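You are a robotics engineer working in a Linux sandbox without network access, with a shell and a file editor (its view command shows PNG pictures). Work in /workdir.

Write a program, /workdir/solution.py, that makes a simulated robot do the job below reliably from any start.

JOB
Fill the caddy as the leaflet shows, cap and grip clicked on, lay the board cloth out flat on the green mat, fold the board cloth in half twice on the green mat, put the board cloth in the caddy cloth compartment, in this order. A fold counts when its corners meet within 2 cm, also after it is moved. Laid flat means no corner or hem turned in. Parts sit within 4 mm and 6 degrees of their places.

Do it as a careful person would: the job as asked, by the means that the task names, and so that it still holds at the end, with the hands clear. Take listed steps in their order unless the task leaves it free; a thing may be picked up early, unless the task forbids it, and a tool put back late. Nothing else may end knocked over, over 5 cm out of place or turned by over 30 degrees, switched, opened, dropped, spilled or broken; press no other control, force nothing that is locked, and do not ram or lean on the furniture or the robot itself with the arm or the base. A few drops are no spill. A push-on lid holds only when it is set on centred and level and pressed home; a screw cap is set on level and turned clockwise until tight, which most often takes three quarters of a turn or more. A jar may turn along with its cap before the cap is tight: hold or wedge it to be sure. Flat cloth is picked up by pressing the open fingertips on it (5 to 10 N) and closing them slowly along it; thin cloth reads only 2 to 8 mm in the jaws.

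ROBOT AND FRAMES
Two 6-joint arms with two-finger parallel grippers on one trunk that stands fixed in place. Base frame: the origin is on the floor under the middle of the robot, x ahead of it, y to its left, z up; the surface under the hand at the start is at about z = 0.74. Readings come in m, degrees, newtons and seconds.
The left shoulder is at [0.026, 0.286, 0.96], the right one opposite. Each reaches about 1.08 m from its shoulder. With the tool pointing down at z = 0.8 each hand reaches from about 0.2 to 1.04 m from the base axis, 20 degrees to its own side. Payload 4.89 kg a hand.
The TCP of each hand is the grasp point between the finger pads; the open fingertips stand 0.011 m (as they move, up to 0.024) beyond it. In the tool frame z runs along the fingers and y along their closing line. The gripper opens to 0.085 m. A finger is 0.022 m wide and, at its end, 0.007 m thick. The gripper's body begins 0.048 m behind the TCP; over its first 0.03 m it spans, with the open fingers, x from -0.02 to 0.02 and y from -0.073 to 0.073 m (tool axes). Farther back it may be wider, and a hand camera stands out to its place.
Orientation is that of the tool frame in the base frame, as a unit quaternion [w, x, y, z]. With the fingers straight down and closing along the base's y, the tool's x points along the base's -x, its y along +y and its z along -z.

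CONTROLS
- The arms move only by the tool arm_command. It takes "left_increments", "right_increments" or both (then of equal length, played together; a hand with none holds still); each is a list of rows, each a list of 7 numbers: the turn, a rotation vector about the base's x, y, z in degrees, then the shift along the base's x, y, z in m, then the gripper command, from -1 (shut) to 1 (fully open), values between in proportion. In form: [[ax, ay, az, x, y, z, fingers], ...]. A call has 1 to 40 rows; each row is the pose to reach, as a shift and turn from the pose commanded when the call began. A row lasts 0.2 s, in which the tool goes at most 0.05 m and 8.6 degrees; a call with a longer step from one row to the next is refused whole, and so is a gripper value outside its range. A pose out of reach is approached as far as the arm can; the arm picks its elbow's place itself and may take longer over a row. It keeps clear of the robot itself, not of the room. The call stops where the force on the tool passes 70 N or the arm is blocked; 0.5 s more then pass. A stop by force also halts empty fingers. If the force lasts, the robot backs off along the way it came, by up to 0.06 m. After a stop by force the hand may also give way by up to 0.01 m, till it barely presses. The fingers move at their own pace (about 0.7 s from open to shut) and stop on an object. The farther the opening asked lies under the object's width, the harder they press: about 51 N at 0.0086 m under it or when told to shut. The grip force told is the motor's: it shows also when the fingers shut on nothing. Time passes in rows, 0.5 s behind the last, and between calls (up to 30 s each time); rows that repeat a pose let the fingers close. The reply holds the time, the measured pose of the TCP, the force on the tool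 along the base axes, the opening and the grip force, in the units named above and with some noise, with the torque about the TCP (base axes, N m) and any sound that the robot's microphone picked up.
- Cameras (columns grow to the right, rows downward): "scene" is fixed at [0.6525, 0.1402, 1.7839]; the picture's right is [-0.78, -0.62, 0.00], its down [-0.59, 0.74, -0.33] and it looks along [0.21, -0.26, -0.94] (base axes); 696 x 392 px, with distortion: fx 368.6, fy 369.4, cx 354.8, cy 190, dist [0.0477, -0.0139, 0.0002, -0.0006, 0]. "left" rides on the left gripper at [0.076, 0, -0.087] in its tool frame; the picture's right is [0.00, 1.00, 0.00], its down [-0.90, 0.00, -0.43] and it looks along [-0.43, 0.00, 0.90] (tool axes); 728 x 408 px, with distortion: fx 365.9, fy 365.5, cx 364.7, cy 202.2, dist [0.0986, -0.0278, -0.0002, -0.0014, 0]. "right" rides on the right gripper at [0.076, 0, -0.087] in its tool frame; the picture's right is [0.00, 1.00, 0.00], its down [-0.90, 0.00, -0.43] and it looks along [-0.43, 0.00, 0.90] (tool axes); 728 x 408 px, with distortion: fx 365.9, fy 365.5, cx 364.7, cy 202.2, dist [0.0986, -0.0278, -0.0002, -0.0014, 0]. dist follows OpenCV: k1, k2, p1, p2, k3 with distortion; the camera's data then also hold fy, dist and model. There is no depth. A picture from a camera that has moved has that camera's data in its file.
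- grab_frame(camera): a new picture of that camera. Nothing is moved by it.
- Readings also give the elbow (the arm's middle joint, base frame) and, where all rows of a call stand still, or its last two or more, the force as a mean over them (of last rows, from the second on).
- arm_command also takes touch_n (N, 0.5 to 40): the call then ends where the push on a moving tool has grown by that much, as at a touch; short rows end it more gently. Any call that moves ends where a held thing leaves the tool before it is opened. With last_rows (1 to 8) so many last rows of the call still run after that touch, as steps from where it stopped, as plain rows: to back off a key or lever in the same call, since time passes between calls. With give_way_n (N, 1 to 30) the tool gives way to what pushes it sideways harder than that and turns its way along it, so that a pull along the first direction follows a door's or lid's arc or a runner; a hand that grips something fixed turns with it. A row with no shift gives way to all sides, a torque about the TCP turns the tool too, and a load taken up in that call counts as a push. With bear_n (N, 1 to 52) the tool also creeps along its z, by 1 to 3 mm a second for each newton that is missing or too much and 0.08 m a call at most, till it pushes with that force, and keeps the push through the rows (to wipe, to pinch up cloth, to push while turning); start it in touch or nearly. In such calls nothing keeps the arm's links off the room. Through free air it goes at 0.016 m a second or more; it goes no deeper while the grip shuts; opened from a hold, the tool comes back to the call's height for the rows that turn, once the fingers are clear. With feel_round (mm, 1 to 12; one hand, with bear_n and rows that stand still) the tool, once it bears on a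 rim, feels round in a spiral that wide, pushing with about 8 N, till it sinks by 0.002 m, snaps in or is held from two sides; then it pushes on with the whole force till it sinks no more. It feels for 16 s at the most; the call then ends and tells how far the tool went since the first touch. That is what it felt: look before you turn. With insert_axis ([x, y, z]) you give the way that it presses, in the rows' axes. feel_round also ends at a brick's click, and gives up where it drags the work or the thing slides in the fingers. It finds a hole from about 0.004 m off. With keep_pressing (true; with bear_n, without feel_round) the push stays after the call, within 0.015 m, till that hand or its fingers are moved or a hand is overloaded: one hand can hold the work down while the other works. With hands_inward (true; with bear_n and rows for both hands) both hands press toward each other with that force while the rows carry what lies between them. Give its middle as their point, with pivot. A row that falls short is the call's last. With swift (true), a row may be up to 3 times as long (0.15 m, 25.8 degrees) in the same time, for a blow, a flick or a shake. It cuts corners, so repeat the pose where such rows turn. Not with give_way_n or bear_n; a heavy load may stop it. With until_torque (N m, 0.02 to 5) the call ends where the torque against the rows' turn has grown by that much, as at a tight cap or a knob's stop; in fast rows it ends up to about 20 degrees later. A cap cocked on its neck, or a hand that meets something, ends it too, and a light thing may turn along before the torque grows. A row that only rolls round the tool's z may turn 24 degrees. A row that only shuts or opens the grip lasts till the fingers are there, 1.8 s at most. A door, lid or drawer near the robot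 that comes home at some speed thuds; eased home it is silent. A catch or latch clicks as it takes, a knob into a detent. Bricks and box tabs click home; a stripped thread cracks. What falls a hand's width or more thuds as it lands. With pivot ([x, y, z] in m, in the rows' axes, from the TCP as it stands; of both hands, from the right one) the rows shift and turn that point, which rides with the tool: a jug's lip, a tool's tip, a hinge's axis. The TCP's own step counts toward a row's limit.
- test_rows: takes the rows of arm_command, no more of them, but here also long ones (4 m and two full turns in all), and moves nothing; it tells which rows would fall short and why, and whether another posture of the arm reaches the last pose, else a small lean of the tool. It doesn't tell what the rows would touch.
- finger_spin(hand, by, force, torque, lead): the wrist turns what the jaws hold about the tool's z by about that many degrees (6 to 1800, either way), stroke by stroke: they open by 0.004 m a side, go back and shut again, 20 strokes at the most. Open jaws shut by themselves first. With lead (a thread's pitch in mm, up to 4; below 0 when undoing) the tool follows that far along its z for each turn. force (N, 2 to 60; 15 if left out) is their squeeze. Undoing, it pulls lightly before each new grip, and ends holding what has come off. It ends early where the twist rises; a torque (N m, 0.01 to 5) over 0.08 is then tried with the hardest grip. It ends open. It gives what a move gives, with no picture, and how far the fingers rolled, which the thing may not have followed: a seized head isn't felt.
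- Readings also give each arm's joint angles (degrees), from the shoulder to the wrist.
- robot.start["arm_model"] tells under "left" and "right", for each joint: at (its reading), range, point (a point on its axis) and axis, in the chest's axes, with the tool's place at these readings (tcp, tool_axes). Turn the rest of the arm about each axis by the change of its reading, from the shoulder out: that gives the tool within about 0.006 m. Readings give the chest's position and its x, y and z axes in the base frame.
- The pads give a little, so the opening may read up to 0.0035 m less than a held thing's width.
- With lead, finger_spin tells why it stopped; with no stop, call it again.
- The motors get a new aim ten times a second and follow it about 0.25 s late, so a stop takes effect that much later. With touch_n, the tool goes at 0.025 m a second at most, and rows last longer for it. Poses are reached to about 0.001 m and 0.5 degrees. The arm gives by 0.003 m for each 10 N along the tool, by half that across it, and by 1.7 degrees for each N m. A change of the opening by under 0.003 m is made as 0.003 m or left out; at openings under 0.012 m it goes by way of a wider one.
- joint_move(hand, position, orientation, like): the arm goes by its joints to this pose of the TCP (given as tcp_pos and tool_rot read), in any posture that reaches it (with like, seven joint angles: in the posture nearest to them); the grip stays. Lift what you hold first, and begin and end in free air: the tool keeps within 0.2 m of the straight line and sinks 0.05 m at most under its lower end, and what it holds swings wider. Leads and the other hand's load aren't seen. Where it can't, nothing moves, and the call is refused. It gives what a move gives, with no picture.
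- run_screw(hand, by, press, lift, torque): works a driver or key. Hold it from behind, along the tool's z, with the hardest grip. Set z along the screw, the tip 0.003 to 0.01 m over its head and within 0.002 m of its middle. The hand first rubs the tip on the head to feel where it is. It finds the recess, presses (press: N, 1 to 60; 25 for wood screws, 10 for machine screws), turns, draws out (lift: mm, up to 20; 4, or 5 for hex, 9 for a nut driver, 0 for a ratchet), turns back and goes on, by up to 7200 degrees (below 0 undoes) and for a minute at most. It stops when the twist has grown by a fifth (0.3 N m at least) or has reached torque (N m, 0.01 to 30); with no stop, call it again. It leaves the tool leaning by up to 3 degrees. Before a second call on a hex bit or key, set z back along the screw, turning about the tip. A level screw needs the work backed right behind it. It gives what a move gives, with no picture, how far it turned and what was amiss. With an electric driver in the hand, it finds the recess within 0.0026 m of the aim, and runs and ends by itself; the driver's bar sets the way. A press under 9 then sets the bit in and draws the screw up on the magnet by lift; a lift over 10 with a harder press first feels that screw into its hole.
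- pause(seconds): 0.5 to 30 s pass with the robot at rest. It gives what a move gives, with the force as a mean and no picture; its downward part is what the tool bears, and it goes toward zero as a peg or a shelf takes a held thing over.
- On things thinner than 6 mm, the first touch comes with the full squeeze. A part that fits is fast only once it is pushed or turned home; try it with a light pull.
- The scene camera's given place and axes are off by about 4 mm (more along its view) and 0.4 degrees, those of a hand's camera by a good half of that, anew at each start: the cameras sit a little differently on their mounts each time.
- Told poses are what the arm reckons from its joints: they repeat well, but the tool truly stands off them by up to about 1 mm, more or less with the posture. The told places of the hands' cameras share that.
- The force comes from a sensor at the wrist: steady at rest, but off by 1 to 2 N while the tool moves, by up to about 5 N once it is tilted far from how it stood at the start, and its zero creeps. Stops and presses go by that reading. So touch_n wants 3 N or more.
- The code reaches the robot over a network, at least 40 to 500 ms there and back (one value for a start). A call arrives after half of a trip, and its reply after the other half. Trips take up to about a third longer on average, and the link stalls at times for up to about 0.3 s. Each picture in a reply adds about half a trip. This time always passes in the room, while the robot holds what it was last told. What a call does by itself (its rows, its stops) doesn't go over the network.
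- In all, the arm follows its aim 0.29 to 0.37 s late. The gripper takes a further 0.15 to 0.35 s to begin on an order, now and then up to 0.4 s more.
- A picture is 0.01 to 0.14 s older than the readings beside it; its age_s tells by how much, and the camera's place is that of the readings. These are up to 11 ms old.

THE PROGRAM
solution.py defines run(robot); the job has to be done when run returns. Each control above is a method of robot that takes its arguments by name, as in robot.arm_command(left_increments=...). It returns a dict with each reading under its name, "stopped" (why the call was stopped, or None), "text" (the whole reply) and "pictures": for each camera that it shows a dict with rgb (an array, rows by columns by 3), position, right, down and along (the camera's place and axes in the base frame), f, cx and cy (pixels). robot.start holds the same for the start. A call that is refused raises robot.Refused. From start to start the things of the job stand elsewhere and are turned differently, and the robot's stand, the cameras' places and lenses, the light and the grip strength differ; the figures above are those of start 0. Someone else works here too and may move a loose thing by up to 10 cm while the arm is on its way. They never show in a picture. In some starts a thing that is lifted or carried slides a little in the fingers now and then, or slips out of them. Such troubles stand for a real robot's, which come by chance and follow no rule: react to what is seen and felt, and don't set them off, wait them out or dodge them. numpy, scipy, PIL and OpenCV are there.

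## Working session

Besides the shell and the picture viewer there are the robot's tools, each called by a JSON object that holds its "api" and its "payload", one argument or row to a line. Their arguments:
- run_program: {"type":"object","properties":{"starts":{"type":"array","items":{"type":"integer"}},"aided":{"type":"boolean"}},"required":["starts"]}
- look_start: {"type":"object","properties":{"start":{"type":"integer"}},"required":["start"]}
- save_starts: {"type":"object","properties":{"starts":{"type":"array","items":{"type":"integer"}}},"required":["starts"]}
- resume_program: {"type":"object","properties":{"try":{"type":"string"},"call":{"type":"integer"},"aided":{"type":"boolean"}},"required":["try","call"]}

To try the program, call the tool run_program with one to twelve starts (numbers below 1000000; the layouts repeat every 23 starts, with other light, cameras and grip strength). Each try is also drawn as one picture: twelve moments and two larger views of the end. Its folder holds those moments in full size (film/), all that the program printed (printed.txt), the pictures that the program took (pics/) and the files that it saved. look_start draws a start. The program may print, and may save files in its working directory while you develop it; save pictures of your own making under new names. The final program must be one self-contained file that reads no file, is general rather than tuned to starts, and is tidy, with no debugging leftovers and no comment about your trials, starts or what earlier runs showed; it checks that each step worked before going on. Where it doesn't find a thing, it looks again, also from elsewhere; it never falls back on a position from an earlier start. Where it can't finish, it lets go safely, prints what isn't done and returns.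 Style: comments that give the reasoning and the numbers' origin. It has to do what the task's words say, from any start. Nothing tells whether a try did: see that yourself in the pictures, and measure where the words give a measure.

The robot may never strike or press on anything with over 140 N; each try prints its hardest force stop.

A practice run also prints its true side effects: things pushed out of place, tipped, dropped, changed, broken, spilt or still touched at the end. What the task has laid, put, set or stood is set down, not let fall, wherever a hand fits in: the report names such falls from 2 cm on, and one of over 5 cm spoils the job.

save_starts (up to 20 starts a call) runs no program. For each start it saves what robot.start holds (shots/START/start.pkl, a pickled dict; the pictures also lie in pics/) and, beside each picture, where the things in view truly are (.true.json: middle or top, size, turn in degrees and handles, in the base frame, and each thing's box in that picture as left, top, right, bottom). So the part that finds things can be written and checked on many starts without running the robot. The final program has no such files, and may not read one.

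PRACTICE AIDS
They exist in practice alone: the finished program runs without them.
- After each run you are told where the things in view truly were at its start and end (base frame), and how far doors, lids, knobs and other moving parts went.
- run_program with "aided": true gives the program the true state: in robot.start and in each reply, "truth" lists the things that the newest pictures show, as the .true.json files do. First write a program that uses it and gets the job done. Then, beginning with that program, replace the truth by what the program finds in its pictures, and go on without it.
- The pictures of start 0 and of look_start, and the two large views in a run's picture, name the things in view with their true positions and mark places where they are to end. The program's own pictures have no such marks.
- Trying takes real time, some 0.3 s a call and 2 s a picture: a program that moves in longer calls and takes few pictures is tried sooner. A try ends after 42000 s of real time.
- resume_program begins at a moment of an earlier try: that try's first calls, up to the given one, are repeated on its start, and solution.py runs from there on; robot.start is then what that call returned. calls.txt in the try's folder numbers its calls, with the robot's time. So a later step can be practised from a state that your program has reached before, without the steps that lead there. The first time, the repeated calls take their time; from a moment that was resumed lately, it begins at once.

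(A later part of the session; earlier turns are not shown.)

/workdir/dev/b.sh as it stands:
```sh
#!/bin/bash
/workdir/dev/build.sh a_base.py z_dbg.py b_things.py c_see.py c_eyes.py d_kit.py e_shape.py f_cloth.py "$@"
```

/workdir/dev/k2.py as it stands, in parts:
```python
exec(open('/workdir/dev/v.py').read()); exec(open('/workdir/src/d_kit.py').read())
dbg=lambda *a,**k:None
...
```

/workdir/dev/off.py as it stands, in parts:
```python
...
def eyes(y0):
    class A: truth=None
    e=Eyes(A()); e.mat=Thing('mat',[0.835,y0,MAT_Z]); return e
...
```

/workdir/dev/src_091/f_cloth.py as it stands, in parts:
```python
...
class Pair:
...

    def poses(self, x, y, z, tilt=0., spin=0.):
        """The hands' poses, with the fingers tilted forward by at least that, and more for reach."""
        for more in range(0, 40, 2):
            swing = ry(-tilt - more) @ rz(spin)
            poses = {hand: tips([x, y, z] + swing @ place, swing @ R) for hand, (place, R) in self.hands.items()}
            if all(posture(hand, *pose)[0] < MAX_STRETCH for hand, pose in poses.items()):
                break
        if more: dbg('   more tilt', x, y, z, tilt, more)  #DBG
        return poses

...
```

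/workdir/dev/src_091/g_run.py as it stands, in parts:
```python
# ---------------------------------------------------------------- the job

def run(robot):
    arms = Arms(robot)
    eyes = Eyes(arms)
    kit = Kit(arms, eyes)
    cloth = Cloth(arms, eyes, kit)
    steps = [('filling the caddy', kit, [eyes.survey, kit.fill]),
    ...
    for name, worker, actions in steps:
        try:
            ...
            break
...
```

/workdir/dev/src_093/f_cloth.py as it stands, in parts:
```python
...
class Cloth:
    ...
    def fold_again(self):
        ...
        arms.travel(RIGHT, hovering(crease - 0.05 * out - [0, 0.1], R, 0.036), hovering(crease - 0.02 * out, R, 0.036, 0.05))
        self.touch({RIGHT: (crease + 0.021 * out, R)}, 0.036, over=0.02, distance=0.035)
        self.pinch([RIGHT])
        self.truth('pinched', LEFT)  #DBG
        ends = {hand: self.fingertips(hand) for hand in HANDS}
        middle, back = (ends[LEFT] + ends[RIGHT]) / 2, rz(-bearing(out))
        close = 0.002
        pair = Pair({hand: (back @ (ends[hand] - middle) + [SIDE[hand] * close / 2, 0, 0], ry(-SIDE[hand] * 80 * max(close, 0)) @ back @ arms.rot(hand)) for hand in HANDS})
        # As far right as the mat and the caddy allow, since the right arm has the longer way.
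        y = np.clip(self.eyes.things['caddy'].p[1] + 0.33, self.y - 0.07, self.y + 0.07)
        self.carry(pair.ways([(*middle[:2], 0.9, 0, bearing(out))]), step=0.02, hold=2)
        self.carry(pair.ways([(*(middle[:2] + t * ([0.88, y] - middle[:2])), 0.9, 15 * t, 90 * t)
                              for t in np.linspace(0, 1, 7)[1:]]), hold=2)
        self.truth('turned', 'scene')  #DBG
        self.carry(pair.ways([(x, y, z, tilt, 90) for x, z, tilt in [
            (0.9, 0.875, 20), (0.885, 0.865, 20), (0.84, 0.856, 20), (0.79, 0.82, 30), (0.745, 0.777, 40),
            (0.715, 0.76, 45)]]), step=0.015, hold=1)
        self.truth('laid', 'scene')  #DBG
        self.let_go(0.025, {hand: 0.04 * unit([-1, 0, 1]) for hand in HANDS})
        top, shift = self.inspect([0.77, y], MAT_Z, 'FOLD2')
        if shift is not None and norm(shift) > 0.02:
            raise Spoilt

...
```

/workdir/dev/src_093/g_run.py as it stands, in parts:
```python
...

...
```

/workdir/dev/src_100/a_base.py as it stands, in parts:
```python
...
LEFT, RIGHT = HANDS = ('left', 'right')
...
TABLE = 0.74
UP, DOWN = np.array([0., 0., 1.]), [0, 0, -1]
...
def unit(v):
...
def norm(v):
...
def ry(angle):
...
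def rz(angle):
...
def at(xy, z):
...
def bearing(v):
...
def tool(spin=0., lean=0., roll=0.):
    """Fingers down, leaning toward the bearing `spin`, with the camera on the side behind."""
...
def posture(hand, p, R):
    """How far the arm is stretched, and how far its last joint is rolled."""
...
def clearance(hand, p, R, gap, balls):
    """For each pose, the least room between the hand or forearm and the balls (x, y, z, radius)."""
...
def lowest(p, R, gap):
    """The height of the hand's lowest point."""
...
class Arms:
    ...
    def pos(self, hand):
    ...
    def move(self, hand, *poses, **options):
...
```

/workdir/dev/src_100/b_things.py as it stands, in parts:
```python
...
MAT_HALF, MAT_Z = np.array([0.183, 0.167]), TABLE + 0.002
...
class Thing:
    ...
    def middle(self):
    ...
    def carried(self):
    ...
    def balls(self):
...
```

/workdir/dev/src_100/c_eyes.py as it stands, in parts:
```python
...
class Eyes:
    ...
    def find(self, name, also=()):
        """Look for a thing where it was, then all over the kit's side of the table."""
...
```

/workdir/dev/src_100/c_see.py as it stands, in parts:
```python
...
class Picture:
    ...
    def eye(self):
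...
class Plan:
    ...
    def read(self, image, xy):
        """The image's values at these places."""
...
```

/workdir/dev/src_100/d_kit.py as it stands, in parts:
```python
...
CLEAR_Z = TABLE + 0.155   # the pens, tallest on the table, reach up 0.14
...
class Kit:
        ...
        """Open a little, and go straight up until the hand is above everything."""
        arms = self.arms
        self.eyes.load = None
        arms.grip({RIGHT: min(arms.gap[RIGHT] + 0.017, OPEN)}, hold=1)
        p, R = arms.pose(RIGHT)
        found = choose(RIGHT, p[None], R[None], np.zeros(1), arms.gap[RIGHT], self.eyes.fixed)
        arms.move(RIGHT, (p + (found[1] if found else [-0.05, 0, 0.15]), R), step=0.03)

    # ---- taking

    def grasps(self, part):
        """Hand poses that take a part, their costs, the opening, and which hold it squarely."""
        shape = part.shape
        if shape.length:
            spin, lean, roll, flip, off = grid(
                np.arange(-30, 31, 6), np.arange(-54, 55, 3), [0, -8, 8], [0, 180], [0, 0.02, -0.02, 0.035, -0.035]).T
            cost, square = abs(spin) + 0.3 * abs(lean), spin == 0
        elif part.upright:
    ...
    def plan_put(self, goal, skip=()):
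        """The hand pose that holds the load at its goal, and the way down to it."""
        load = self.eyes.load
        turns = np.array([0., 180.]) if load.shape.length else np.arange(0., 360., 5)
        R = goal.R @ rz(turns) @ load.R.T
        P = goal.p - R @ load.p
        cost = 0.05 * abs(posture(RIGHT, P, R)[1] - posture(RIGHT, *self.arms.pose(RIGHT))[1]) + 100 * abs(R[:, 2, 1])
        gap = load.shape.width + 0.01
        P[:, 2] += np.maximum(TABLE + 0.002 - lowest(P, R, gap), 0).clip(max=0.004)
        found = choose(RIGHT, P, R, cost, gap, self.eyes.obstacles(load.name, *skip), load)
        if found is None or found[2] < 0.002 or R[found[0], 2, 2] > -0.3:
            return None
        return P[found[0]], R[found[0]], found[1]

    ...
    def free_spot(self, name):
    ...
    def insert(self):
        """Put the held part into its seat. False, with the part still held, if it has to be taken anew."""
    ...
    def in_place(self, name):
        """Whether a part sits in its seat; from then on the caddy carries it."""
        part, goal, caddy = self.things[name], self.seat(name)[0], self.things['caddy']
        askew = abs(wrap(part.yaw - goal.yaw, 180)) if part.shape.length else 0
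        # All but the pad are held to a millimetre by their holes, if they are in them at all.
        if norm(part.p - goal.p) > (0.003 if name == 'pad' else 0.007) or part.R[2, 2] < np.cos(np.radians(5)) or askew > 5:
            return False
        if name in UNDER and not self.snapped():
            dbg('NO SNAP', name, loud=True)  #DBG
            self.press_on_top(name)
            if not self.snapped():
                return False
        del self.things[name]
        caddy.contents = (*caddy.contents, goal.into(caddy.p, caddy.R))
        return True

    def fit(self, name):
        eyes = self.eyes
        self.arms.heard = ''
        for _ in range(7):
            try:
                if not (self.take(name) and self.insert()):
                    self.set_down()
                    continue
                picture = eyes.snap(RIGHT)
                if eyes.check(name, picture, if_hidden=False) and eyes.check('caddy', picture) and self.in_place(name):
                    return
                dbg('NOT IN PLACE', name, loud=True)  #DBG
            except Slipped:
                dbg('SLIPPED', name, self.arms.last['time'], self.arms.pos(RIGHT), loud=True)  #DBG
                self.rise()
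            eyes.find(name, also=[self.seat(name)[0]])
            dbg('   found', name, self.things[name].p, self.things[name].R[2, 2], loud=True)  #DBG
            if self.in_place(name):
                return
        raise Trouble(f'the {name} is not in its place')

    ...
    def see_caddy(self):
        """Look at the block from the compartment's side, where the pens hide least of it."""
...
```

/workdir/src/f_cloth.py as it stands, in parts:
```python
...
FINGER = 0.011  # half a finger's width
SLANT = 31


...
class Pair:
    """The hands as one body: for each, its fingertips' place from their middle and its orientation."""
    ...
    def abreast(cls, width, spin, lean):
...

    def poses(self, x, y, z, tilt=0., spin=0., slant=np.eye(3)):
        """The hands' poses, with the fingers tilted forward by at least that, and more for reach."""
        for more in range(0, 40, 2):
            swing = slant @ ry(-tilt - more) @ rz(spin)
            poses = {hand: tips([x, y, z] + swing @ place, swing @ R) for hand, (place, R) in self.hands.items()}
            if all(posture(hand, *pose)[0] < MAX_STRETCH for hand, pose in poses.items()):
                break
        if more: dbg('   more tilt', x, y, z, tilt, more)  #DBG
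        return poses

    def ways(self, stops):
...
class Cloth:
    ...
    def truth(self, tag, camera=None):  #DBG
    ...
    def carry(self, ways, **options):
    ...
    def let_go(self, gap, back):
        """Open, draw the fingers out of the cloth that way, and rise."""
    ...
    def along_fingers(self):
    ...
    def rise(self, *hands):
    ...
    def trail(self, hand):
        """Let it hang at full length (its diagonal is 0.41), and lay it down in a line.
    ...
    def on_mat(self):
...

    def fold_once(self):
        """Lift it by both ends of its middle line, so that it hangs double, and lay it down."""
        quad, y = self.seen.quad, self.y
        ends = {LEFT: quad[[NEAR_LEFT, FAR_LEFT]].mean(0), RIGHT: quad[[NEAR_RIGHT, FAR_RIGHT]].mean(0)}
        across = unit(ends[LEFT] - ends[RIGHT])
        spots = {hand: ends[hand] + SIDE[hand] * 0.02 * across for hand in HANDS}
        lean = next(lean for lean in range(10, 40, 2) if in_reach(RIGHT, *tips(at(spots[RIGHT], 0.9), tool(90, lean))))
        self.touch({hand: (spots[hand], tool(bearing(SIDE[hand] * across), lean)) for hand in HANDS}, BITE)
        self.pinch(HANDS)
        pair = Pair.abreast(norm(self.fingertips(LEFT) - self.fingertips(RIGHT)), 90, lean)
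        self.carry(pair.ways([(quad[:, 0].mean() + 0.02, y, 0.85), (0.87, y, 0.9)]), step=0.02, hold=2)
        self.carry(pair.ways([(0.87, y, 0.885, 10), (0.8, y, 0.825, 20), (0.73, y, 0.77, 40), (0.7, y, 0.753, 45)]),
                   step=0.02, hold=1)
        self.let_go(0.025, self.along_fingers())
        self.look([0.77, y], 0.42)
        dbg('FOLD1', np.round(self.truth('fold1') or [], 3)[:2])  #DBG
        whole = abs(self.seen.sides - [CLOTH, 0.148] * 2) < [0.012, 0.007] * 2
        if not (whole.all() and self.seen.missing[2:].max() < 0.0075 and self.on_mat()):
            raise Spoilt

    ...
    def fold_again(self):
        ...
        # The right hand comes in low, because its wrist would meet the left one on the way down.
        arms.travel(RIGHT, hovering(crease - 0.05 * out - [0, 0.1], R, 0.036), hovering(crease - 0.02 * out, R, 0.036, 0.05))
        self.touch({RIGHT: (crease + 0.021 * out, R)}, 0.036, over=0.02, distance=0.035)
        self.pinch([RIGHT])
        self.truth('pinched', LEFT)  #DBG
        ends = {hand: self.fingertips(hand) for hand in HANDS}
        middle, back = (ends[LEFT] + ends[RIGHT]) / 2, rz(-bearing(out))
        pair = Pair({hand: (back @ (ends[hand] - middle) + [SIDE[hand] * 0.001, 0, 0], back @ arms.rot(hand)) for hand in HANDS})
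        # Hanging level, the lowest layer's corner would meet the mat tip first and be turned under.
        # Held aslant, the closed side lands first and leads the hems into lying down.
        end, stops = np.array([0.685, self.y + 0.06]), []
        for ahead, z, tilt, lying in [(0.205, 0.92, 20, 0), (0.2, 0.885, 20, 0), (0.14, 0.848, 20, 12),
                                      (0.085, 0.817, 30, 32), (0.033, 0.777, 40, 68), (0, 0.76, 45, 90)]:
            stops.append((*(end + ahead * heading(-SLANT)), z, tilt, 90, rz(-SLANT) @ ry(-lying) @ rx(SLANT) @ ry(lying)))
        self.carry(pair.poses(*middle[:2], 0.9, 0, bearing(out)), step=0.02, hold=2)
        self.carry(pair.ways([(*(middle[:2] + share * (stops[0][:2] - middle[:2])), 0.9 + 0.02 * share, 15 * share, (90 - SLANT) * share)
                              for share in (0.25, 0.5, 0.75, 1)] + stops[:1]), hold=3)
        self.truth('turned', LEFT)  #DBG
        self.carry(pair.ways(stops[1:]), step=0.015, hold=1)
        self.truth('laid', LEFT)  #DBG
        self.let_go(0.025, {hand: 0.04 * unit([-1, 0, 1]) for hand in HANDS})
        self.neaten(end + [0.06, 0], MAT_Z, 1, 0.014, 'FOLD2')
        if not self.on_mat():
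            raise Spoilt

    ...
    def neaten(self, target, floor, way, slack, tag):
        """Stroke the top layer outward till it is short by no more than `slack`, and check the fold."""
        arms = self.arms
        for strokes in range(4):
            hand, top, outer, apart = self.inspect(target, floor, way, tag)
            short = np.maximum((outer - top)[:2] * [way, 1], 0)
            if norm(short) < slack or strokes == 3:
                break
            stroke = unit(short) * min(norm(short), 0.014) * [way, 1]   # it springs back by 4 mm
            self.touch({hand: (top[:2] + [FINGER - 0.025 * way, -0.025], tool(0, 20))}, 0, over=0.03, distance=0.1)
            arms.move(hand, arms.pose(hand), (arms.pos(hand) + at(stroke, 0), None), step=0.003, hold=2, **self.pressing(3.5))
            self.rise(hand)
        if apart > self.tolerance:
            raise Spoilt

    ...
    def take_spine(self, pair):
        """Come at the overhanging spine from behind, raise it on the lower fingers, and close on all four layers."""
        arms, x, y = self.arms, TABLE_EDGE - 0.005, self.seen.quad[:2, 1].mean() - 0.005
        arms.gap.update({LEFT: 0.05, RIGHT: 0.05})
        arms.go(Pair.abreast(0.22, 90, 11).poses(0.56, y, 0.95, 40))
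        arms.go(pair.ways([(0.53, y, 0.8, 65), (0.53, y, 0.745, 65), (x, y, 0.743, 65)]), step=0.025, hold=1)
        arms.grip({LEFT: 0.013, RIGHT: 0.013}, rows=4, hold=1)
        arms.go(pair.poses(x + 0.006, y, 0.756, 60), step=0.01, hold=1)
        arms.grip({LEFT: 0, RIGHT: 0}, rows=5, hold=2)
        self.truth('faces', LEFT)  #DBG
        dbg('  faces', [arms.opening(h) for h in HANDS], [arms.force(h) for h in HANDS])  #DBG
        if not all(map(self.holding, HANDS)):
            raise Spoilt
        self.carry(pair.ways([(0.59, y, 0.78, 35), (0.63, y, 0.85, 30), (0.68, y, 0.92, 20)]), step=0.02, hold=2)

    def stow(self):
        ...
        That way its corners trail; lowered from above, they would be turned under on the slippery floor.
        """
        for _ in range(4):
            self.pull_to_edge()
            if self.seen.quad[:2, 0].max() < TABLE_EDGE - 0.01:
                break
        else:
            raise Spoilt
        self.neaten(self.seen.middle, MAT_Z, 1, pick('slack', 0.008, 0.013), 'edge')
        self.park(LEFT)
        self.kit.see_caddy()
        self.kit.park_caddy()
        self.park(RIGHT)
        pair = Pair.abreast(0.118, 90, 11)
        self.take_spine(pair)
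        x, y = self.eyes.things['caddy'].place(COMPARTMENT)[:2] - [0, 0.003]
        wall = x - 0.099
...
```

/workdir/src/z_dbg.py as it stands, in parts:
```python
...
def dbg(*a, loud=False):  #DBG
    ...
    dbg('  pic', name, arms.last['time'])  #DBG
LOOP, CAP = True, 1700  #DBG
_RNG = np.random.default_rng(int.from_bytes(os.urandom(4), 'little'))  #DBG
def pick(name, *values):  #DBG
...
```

View /workdir/dev/a.png

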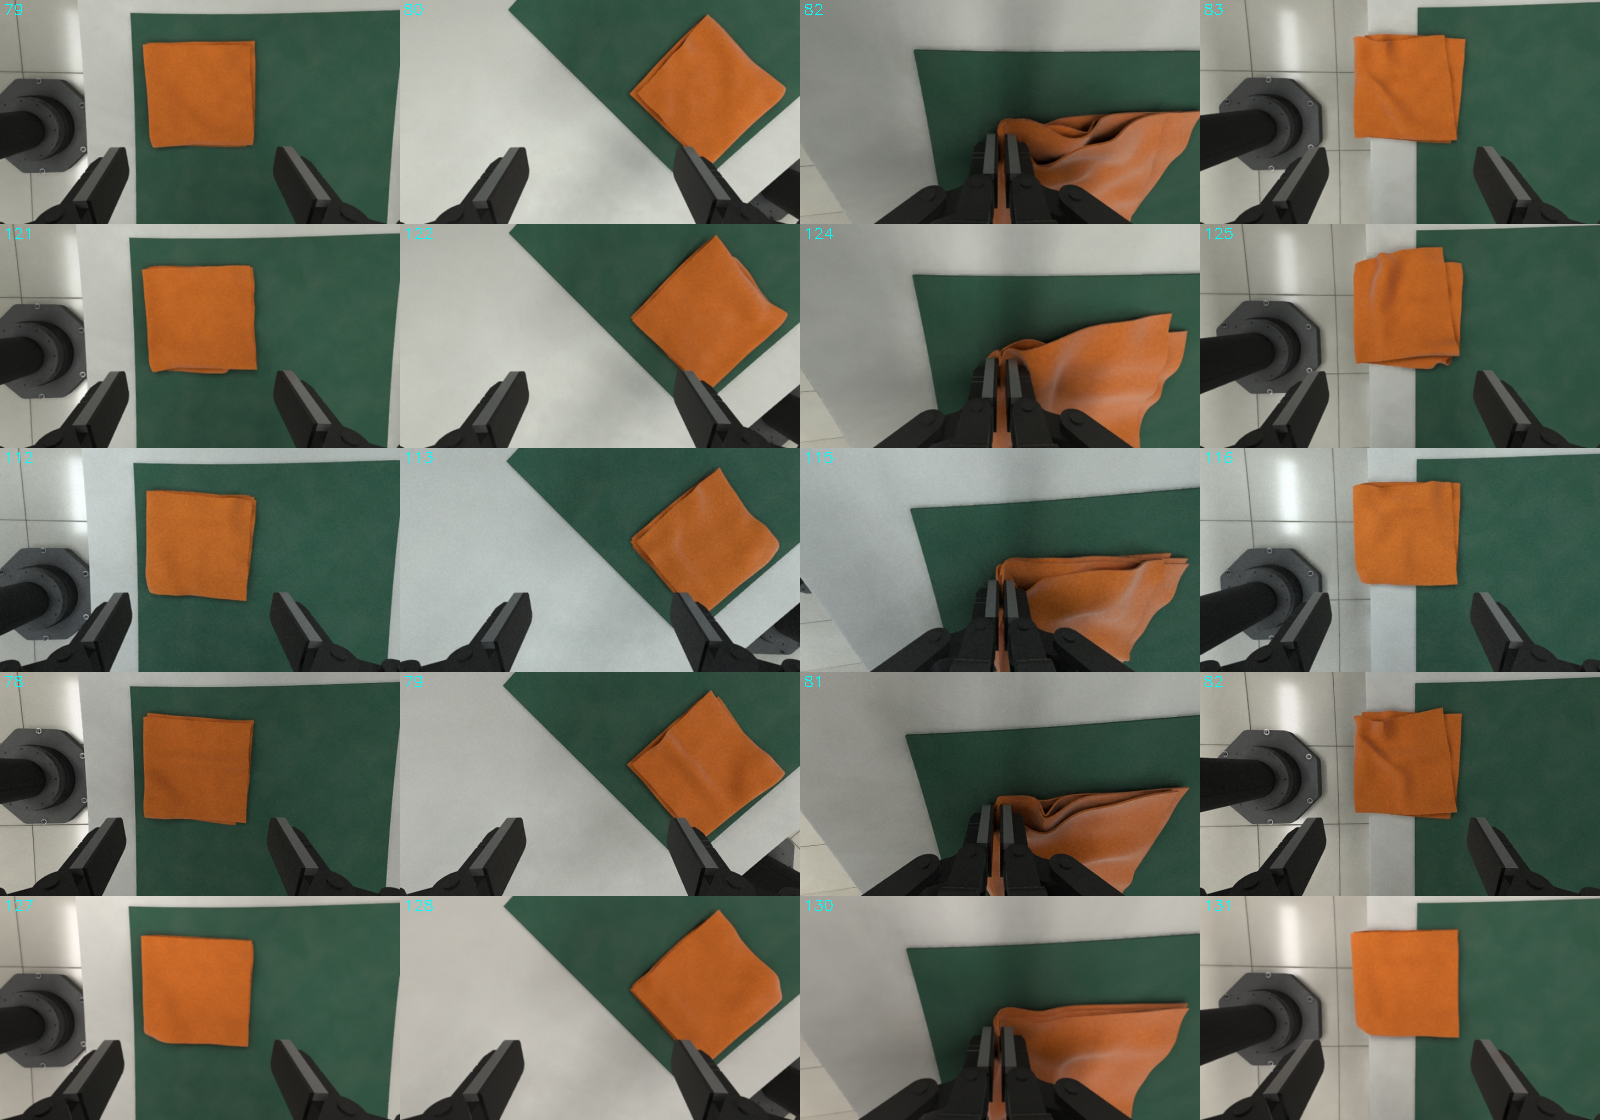

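```bash
cd /workdir; python3 - <<'E'
def edit(p,*pairs):
    s=open(p).read()
    for a,b in pairs:
        assert s.count(a)==1,a
        s=s.replace(a,b)
    open(p,'w').write(s)
open('dev/ed.py','w').write('''def edit(p,*pairs):
    p='/workdir/src/'+p; s=open(p).read()
    for a,b in pairs:
        assert s.count(a)==1,(s.count(a),a)
        s=s.replace(a,b)
    open(p,'w').write(s)
def between(p,a,b,new):
    p='/workdir/src/'+p; s=open(p).read(); assert s.count(a)==1,(s.count(a),a); i=s.index(a); j=s.index(b,i)
    open(p,'w').write(s[:i]+new+s[j:])
''')
edit('src/d_kit.py',
("""        P[:, 2] += np.maximum(TABLE + 0.002 - lowest(P, R, gap), 0).clip(max=0.004)
""","""        # Fingertips that stand out beyond a lying part leave it the last centimetre to sink.
        P[:, 2] += (TABLE + 0.002 - lowest(P, R, gap)).clip(0, 0.02 if goal.lying else 0.004)
"""),
("""        if norm(part.p - goal.p) > (0.003 if name == 'pad' else 0.007) or part.R[2, 2] < np.cos(np.radians(5)) or askew > 5:
            return False
""","""        if abs(part.p - goal.p).max() > (0.003 if name == 'pad' else 0.007):
            return False
        if part.R[2, 2] < np.cos(np.radians(5)) or askew > 5:
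            return False
"""),
("""            except Slipped:
                dbg('SLIPPED', name, self.arms.last['time'], self.arms.pos(RIGHT), loud=True)  #DBG
                self.rise()
            eyes.find(name""","""            except Slipped:
                dbg('SLIPPED', name, self.arms.last['time'], self.arms.pos(RIGHT), loud=True)  #DBG
                self.rise()
            except Trouble as trouble:
                print(f'Looking again, because {trouble}.')
                self.unload()
            self.see_caddy()    # feeling for a hole may have dragged it
            eyes.find(name"""),
("""    # ---- taking
""","""    def unload(self):
        \"\"\"Lower what is still held onto a free spot, however it sits in the jaws.\"\"\"
        arms, load = self.arms, self.eyes.load
        if load:
            p, spot = arms.pos(RIGHT), self.free_spot(load.name)
            high = max(p[2], CLEAR_Z + 0.1)
            arms.move(RIGHT, (at(p, high), None), (at(spot, high), None), (spot + 0.14 * UP, None))
            arms.move(RIGHT, (spot, None), touch_n=3)
        self.rise()

    # ---- taking
"""))
import sys; sys.path.insert(0,'dev'); from ed import *
edit('f_cloth.py',("SLANT = 31\n",""),
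("tilt=0., spin=0., slant=np.eye(3)):","tilt=0., spin=0.):"),("slant @ ry(-tilt - more)","ry(-tilt - more)"))
between('f_cloth.py',"        # Hanging level, the lowest","        if not self.on_mat():",
"""        # As far right as the mat and the caddy allow, since the right arm has the longer way.
        y = np.clip(self.eyes.things['caddy'].p[1] + 0.33, self.y - 0.07, self.y + 0.07)
        self.carry(pair.poses(*middle[:2], 0.9, 0, bearing(out)), step=0.02, hold=2)
        self.carry(pair.ways([(*(middle[:2] + share * ([0.88, y] - middle[:2])), 0.9, 15 * share, 90 * share)
                              for share in np.arange(1, 7) / 6]))
        self.lay(pair, y, 0.135, 0.715, 90)
        self.let_go(0.025, {hand: 0.04 * unit([-1, 0, 1]) for hand in HANDS})
        self.neaten([0.77, y], MAT_Z, 1, 0.014, 'FOLD2')
""")
between('f_cloth.py',"        self.carry(pair.ways([(quad[:, 0].mean() + 0.02","        self.let_go(0.025, self.along_fingers())",
"""        self.carry(pair.ways([(quad[:, 0].mean() + 0.02, y, 0.85), (0.87, y, 0.9)]), step=0.02)
        self.lay(pair, y, 0.14, 0.7, 0)
""")
edit('f_cloth.py',("""    def fold_once(self):
""","""    def lay(self, pair, y, length, end, spin):
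        \"\"\"Lay what hangs double from the hands onto the mat, toward the robot.

        Its corners flare by up to 50 mm, and those that point ahead would be turned under.
        So they first brush a long way over the mat, until they all trail.
        \"\"\"
        touch = MAT_Z + length
        self.carry(pair.poses(0.97, y, touch + 0.03, 45, spin), step=0.02, hold=3, ease=True)
        self.truth('turned' if spin else 'hung', 'scene')  #DBG
        self.carry(pair.ways([(x, y, z, 45, spin) for x, z in [
            (0.97, touch - 0.005), (0.94, touch - 0.017), (end + 0.11, touch - 0.034), (end + 0.07, touch - 0.06),
            (end + 0.03, 0.777), (end, 0.76 if spin else 0.753)]]), step=0.015, hold=1)
        self.truth('laid' if spin else 'laid1', 'scene')  #DBG

    def fold_once(self):
"""),
("pick('slack', 0.008, 0.013)","0.014"),
("[(0.53, y, 0.8, 65), (0.53, y, 0.745, 65),","[(0.54, y, 0.8, 65), (0.54, y, 0.745, 65),"),
("for strokes in range(4):","for strokes in range(3):"),("strokes == 3","strokes == 2"))
E
dev/b.sh g_run.py; cd dev; cat > r1.py <<'E'
from off import *
L=tool(180,-3); Rr=tool(0,25)
pair=Pair({LEFT:(np.array([0.06,0,0]),L),RIGHT:(np.array([-0.06,0,0]),Rr)})
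for y0,cy in ((0.008,-0.3),(0.058,-0.3),(0.108,-0.292),(0.208,-0.192)):
    y=np.clip(cy+0.33,y0-0.07,y0+0.07)
    E=pickle.load(open('/workdir/runs/100_start143/eyes.pkl','rb'))
    cont=[Thing(n,p,R,s) for n,p,R,s in E['things'][0][4]]
    cad=Thing('caddy',[0.755,cy,0.741],rz(-90),contents=cont); balls=np.vstack([t.balls() for t in [cad,*cad.carried()]])
    for name,P,yy,sp in (('f2',pair,y,90),('f1',Pair.abreast(0.253,90,10 if y0<0.2 else 20),y0,0)):
        out=[]
        for x,z in [(0.97,0.91),(0.94,0.86),(0.825,0.843),(0.785,0.817),(0.745,0.777),(0.715,0.76)]:
            q=P.poses(x,yy,z,45,sp); p,R=q[RIGHT]
            out.append('%.3f/%.3f/%d'%(posture(RIGHT,p,R)[0],clearance(RIGHT,p[None],R[None],0,balls)[0],posture(LEFT,*q[LEFT])[1]))
        print(y0,name,out)
E
python3 r1.py; grep -h "TRUE hanging" ../runs/100_start135/log.txt | head -2 | cut -c1-170; python3 - <<'E'
import pickle,glob,numpy as np
for f in sorted(glob.glob('/workdir/runs/100*/eyes.pkl')):
    E=pickle.load(open(f,'rb')); B=E['fixed'][13:]; print(f[-17:-9],E['mat'][1].round(3),B[:,0].min().round(3),B[:,1].min().round(2),B[:,1].max().round(2))
E
```

```text
2370 ../solution.py
0.008 f2 ['0.713/0.075/-78', '0.683/0.043/-78', '0.576/0.083/-75', '0.541/0.069/-74', '0.510/0.039/-73', '0.487/0.030/-73']
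0.008 f1 ['0.690/0.068/-84', '0.658/0.024/-83', '0.549/0.086/-82', '0.513/0.074/-82', '0.480/0.046/-81', '0.456/0.030/-81']
0.058 f2 ['0.713/0.075/-78', '0.683/0.043/-78', '0.576/0.083/-75', '0.541/0.069/-74', '0.510/0.039/-73', '0.487/0.030/-73']
0.058 f1 ['0.708/0.075/-86', '0.677/0.038/-86', '0.571/0.100/-86', '0.536/0.083/-85', '0.505/0.044/-85', '0.482/0.029/-85']
0.108 f2 ['0.716/0.075/-78', '0.686/0.043/-78', '0.580/0.083/-76', '0.545/0.069/-75', '0.514/0.039/-74', '0.491/0.030/-73']
0.108 f1 ['0.729/0.099/-89', '0.699/0.074/-89', '0.596/0.120/-89', '0.563/0.099/-89', '0.532/0.068/-89', '0.510/0.059/-89']
0.208 f2 ['0.759/0.075/-84', '0.731/0.043/-84', '0.631/0.083/-82', '0.599/0.069/-82', '0.571/0.039/-81', '0.550/0.030/-81']
0.208 f1 ['0.764/0.084/-98', '0.736/0.057/-99', '0.638/0.096/-101', '0.606/0.080/-101', '0.578/0.050/-103', '0.558/0.042/-103']
TRUE hanging 484 [[0.822, -0.04, 0.843], [0.787, 0.217, 0.829], [0.804, 0.24, 1.055], [0.818, -0.042, 1.079]] open 0.1100 top 1.0890 pairs [228, 236, 260, 283, 352, 361]
TRUE hanging 1020 [[0.783, -0.119, 1.071], [0.79, 0.118, 0.914], [0.8, 0.316, 1.065], [0.78, 0.094, 0.927]] open 0.1700 top 1.0900 pairs [29, 249, 257, 262, 284, 435]
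start132 0.058 1.051 -0.43 0.06
start134 0.104 1.031 -0.23 0.25
start135 0.108 1.09 -0.32 0.14
start137 0.105 1.11 -0.3 0.16
start140 0.106 1.08 -0.33 0.12
start141 0.205 1.089 -0.29 0.17
start143 0.005 1.078 -0.5 -0.02
start144 0.106 1.122 -0.24 0.22
start145 0.11 1.059 -0.36 0.11
start146 0.059 1.136 -0.26 0.2
```

```bash
cd /workdir/dev; sed -i 's/for x,z in \[.*\]:/for x,z in [(0.97,0.877),(0.96,0.873),(0.95,0.869),(0.94,0.865),(0.92,0.862),(0.9,0.859)]:/' r1.py; python3 r1.py | head -2; cd ..; sed -i 's/True, 1700/True, 1600/' src/z_dbg.py; dev/b.sh g_run.py; cp -r src dev/src_101
```

```text
0.008 f2 ['0.711/0.052/-78', '0.702/0.048/-78', '0.692/0.046/-78', '0.683/0.045/-78', '0.664/0.050/-77', '0.645/0.055/-77']
0.008 f1 ['0.687/0.036/-84', '0.678/0.031/-84', '0.668/0.028/-84', '0.658/0.028/-83', '0.639/0.039/-83', '0.620/0.051/-83']
2370 ../solution.py
```

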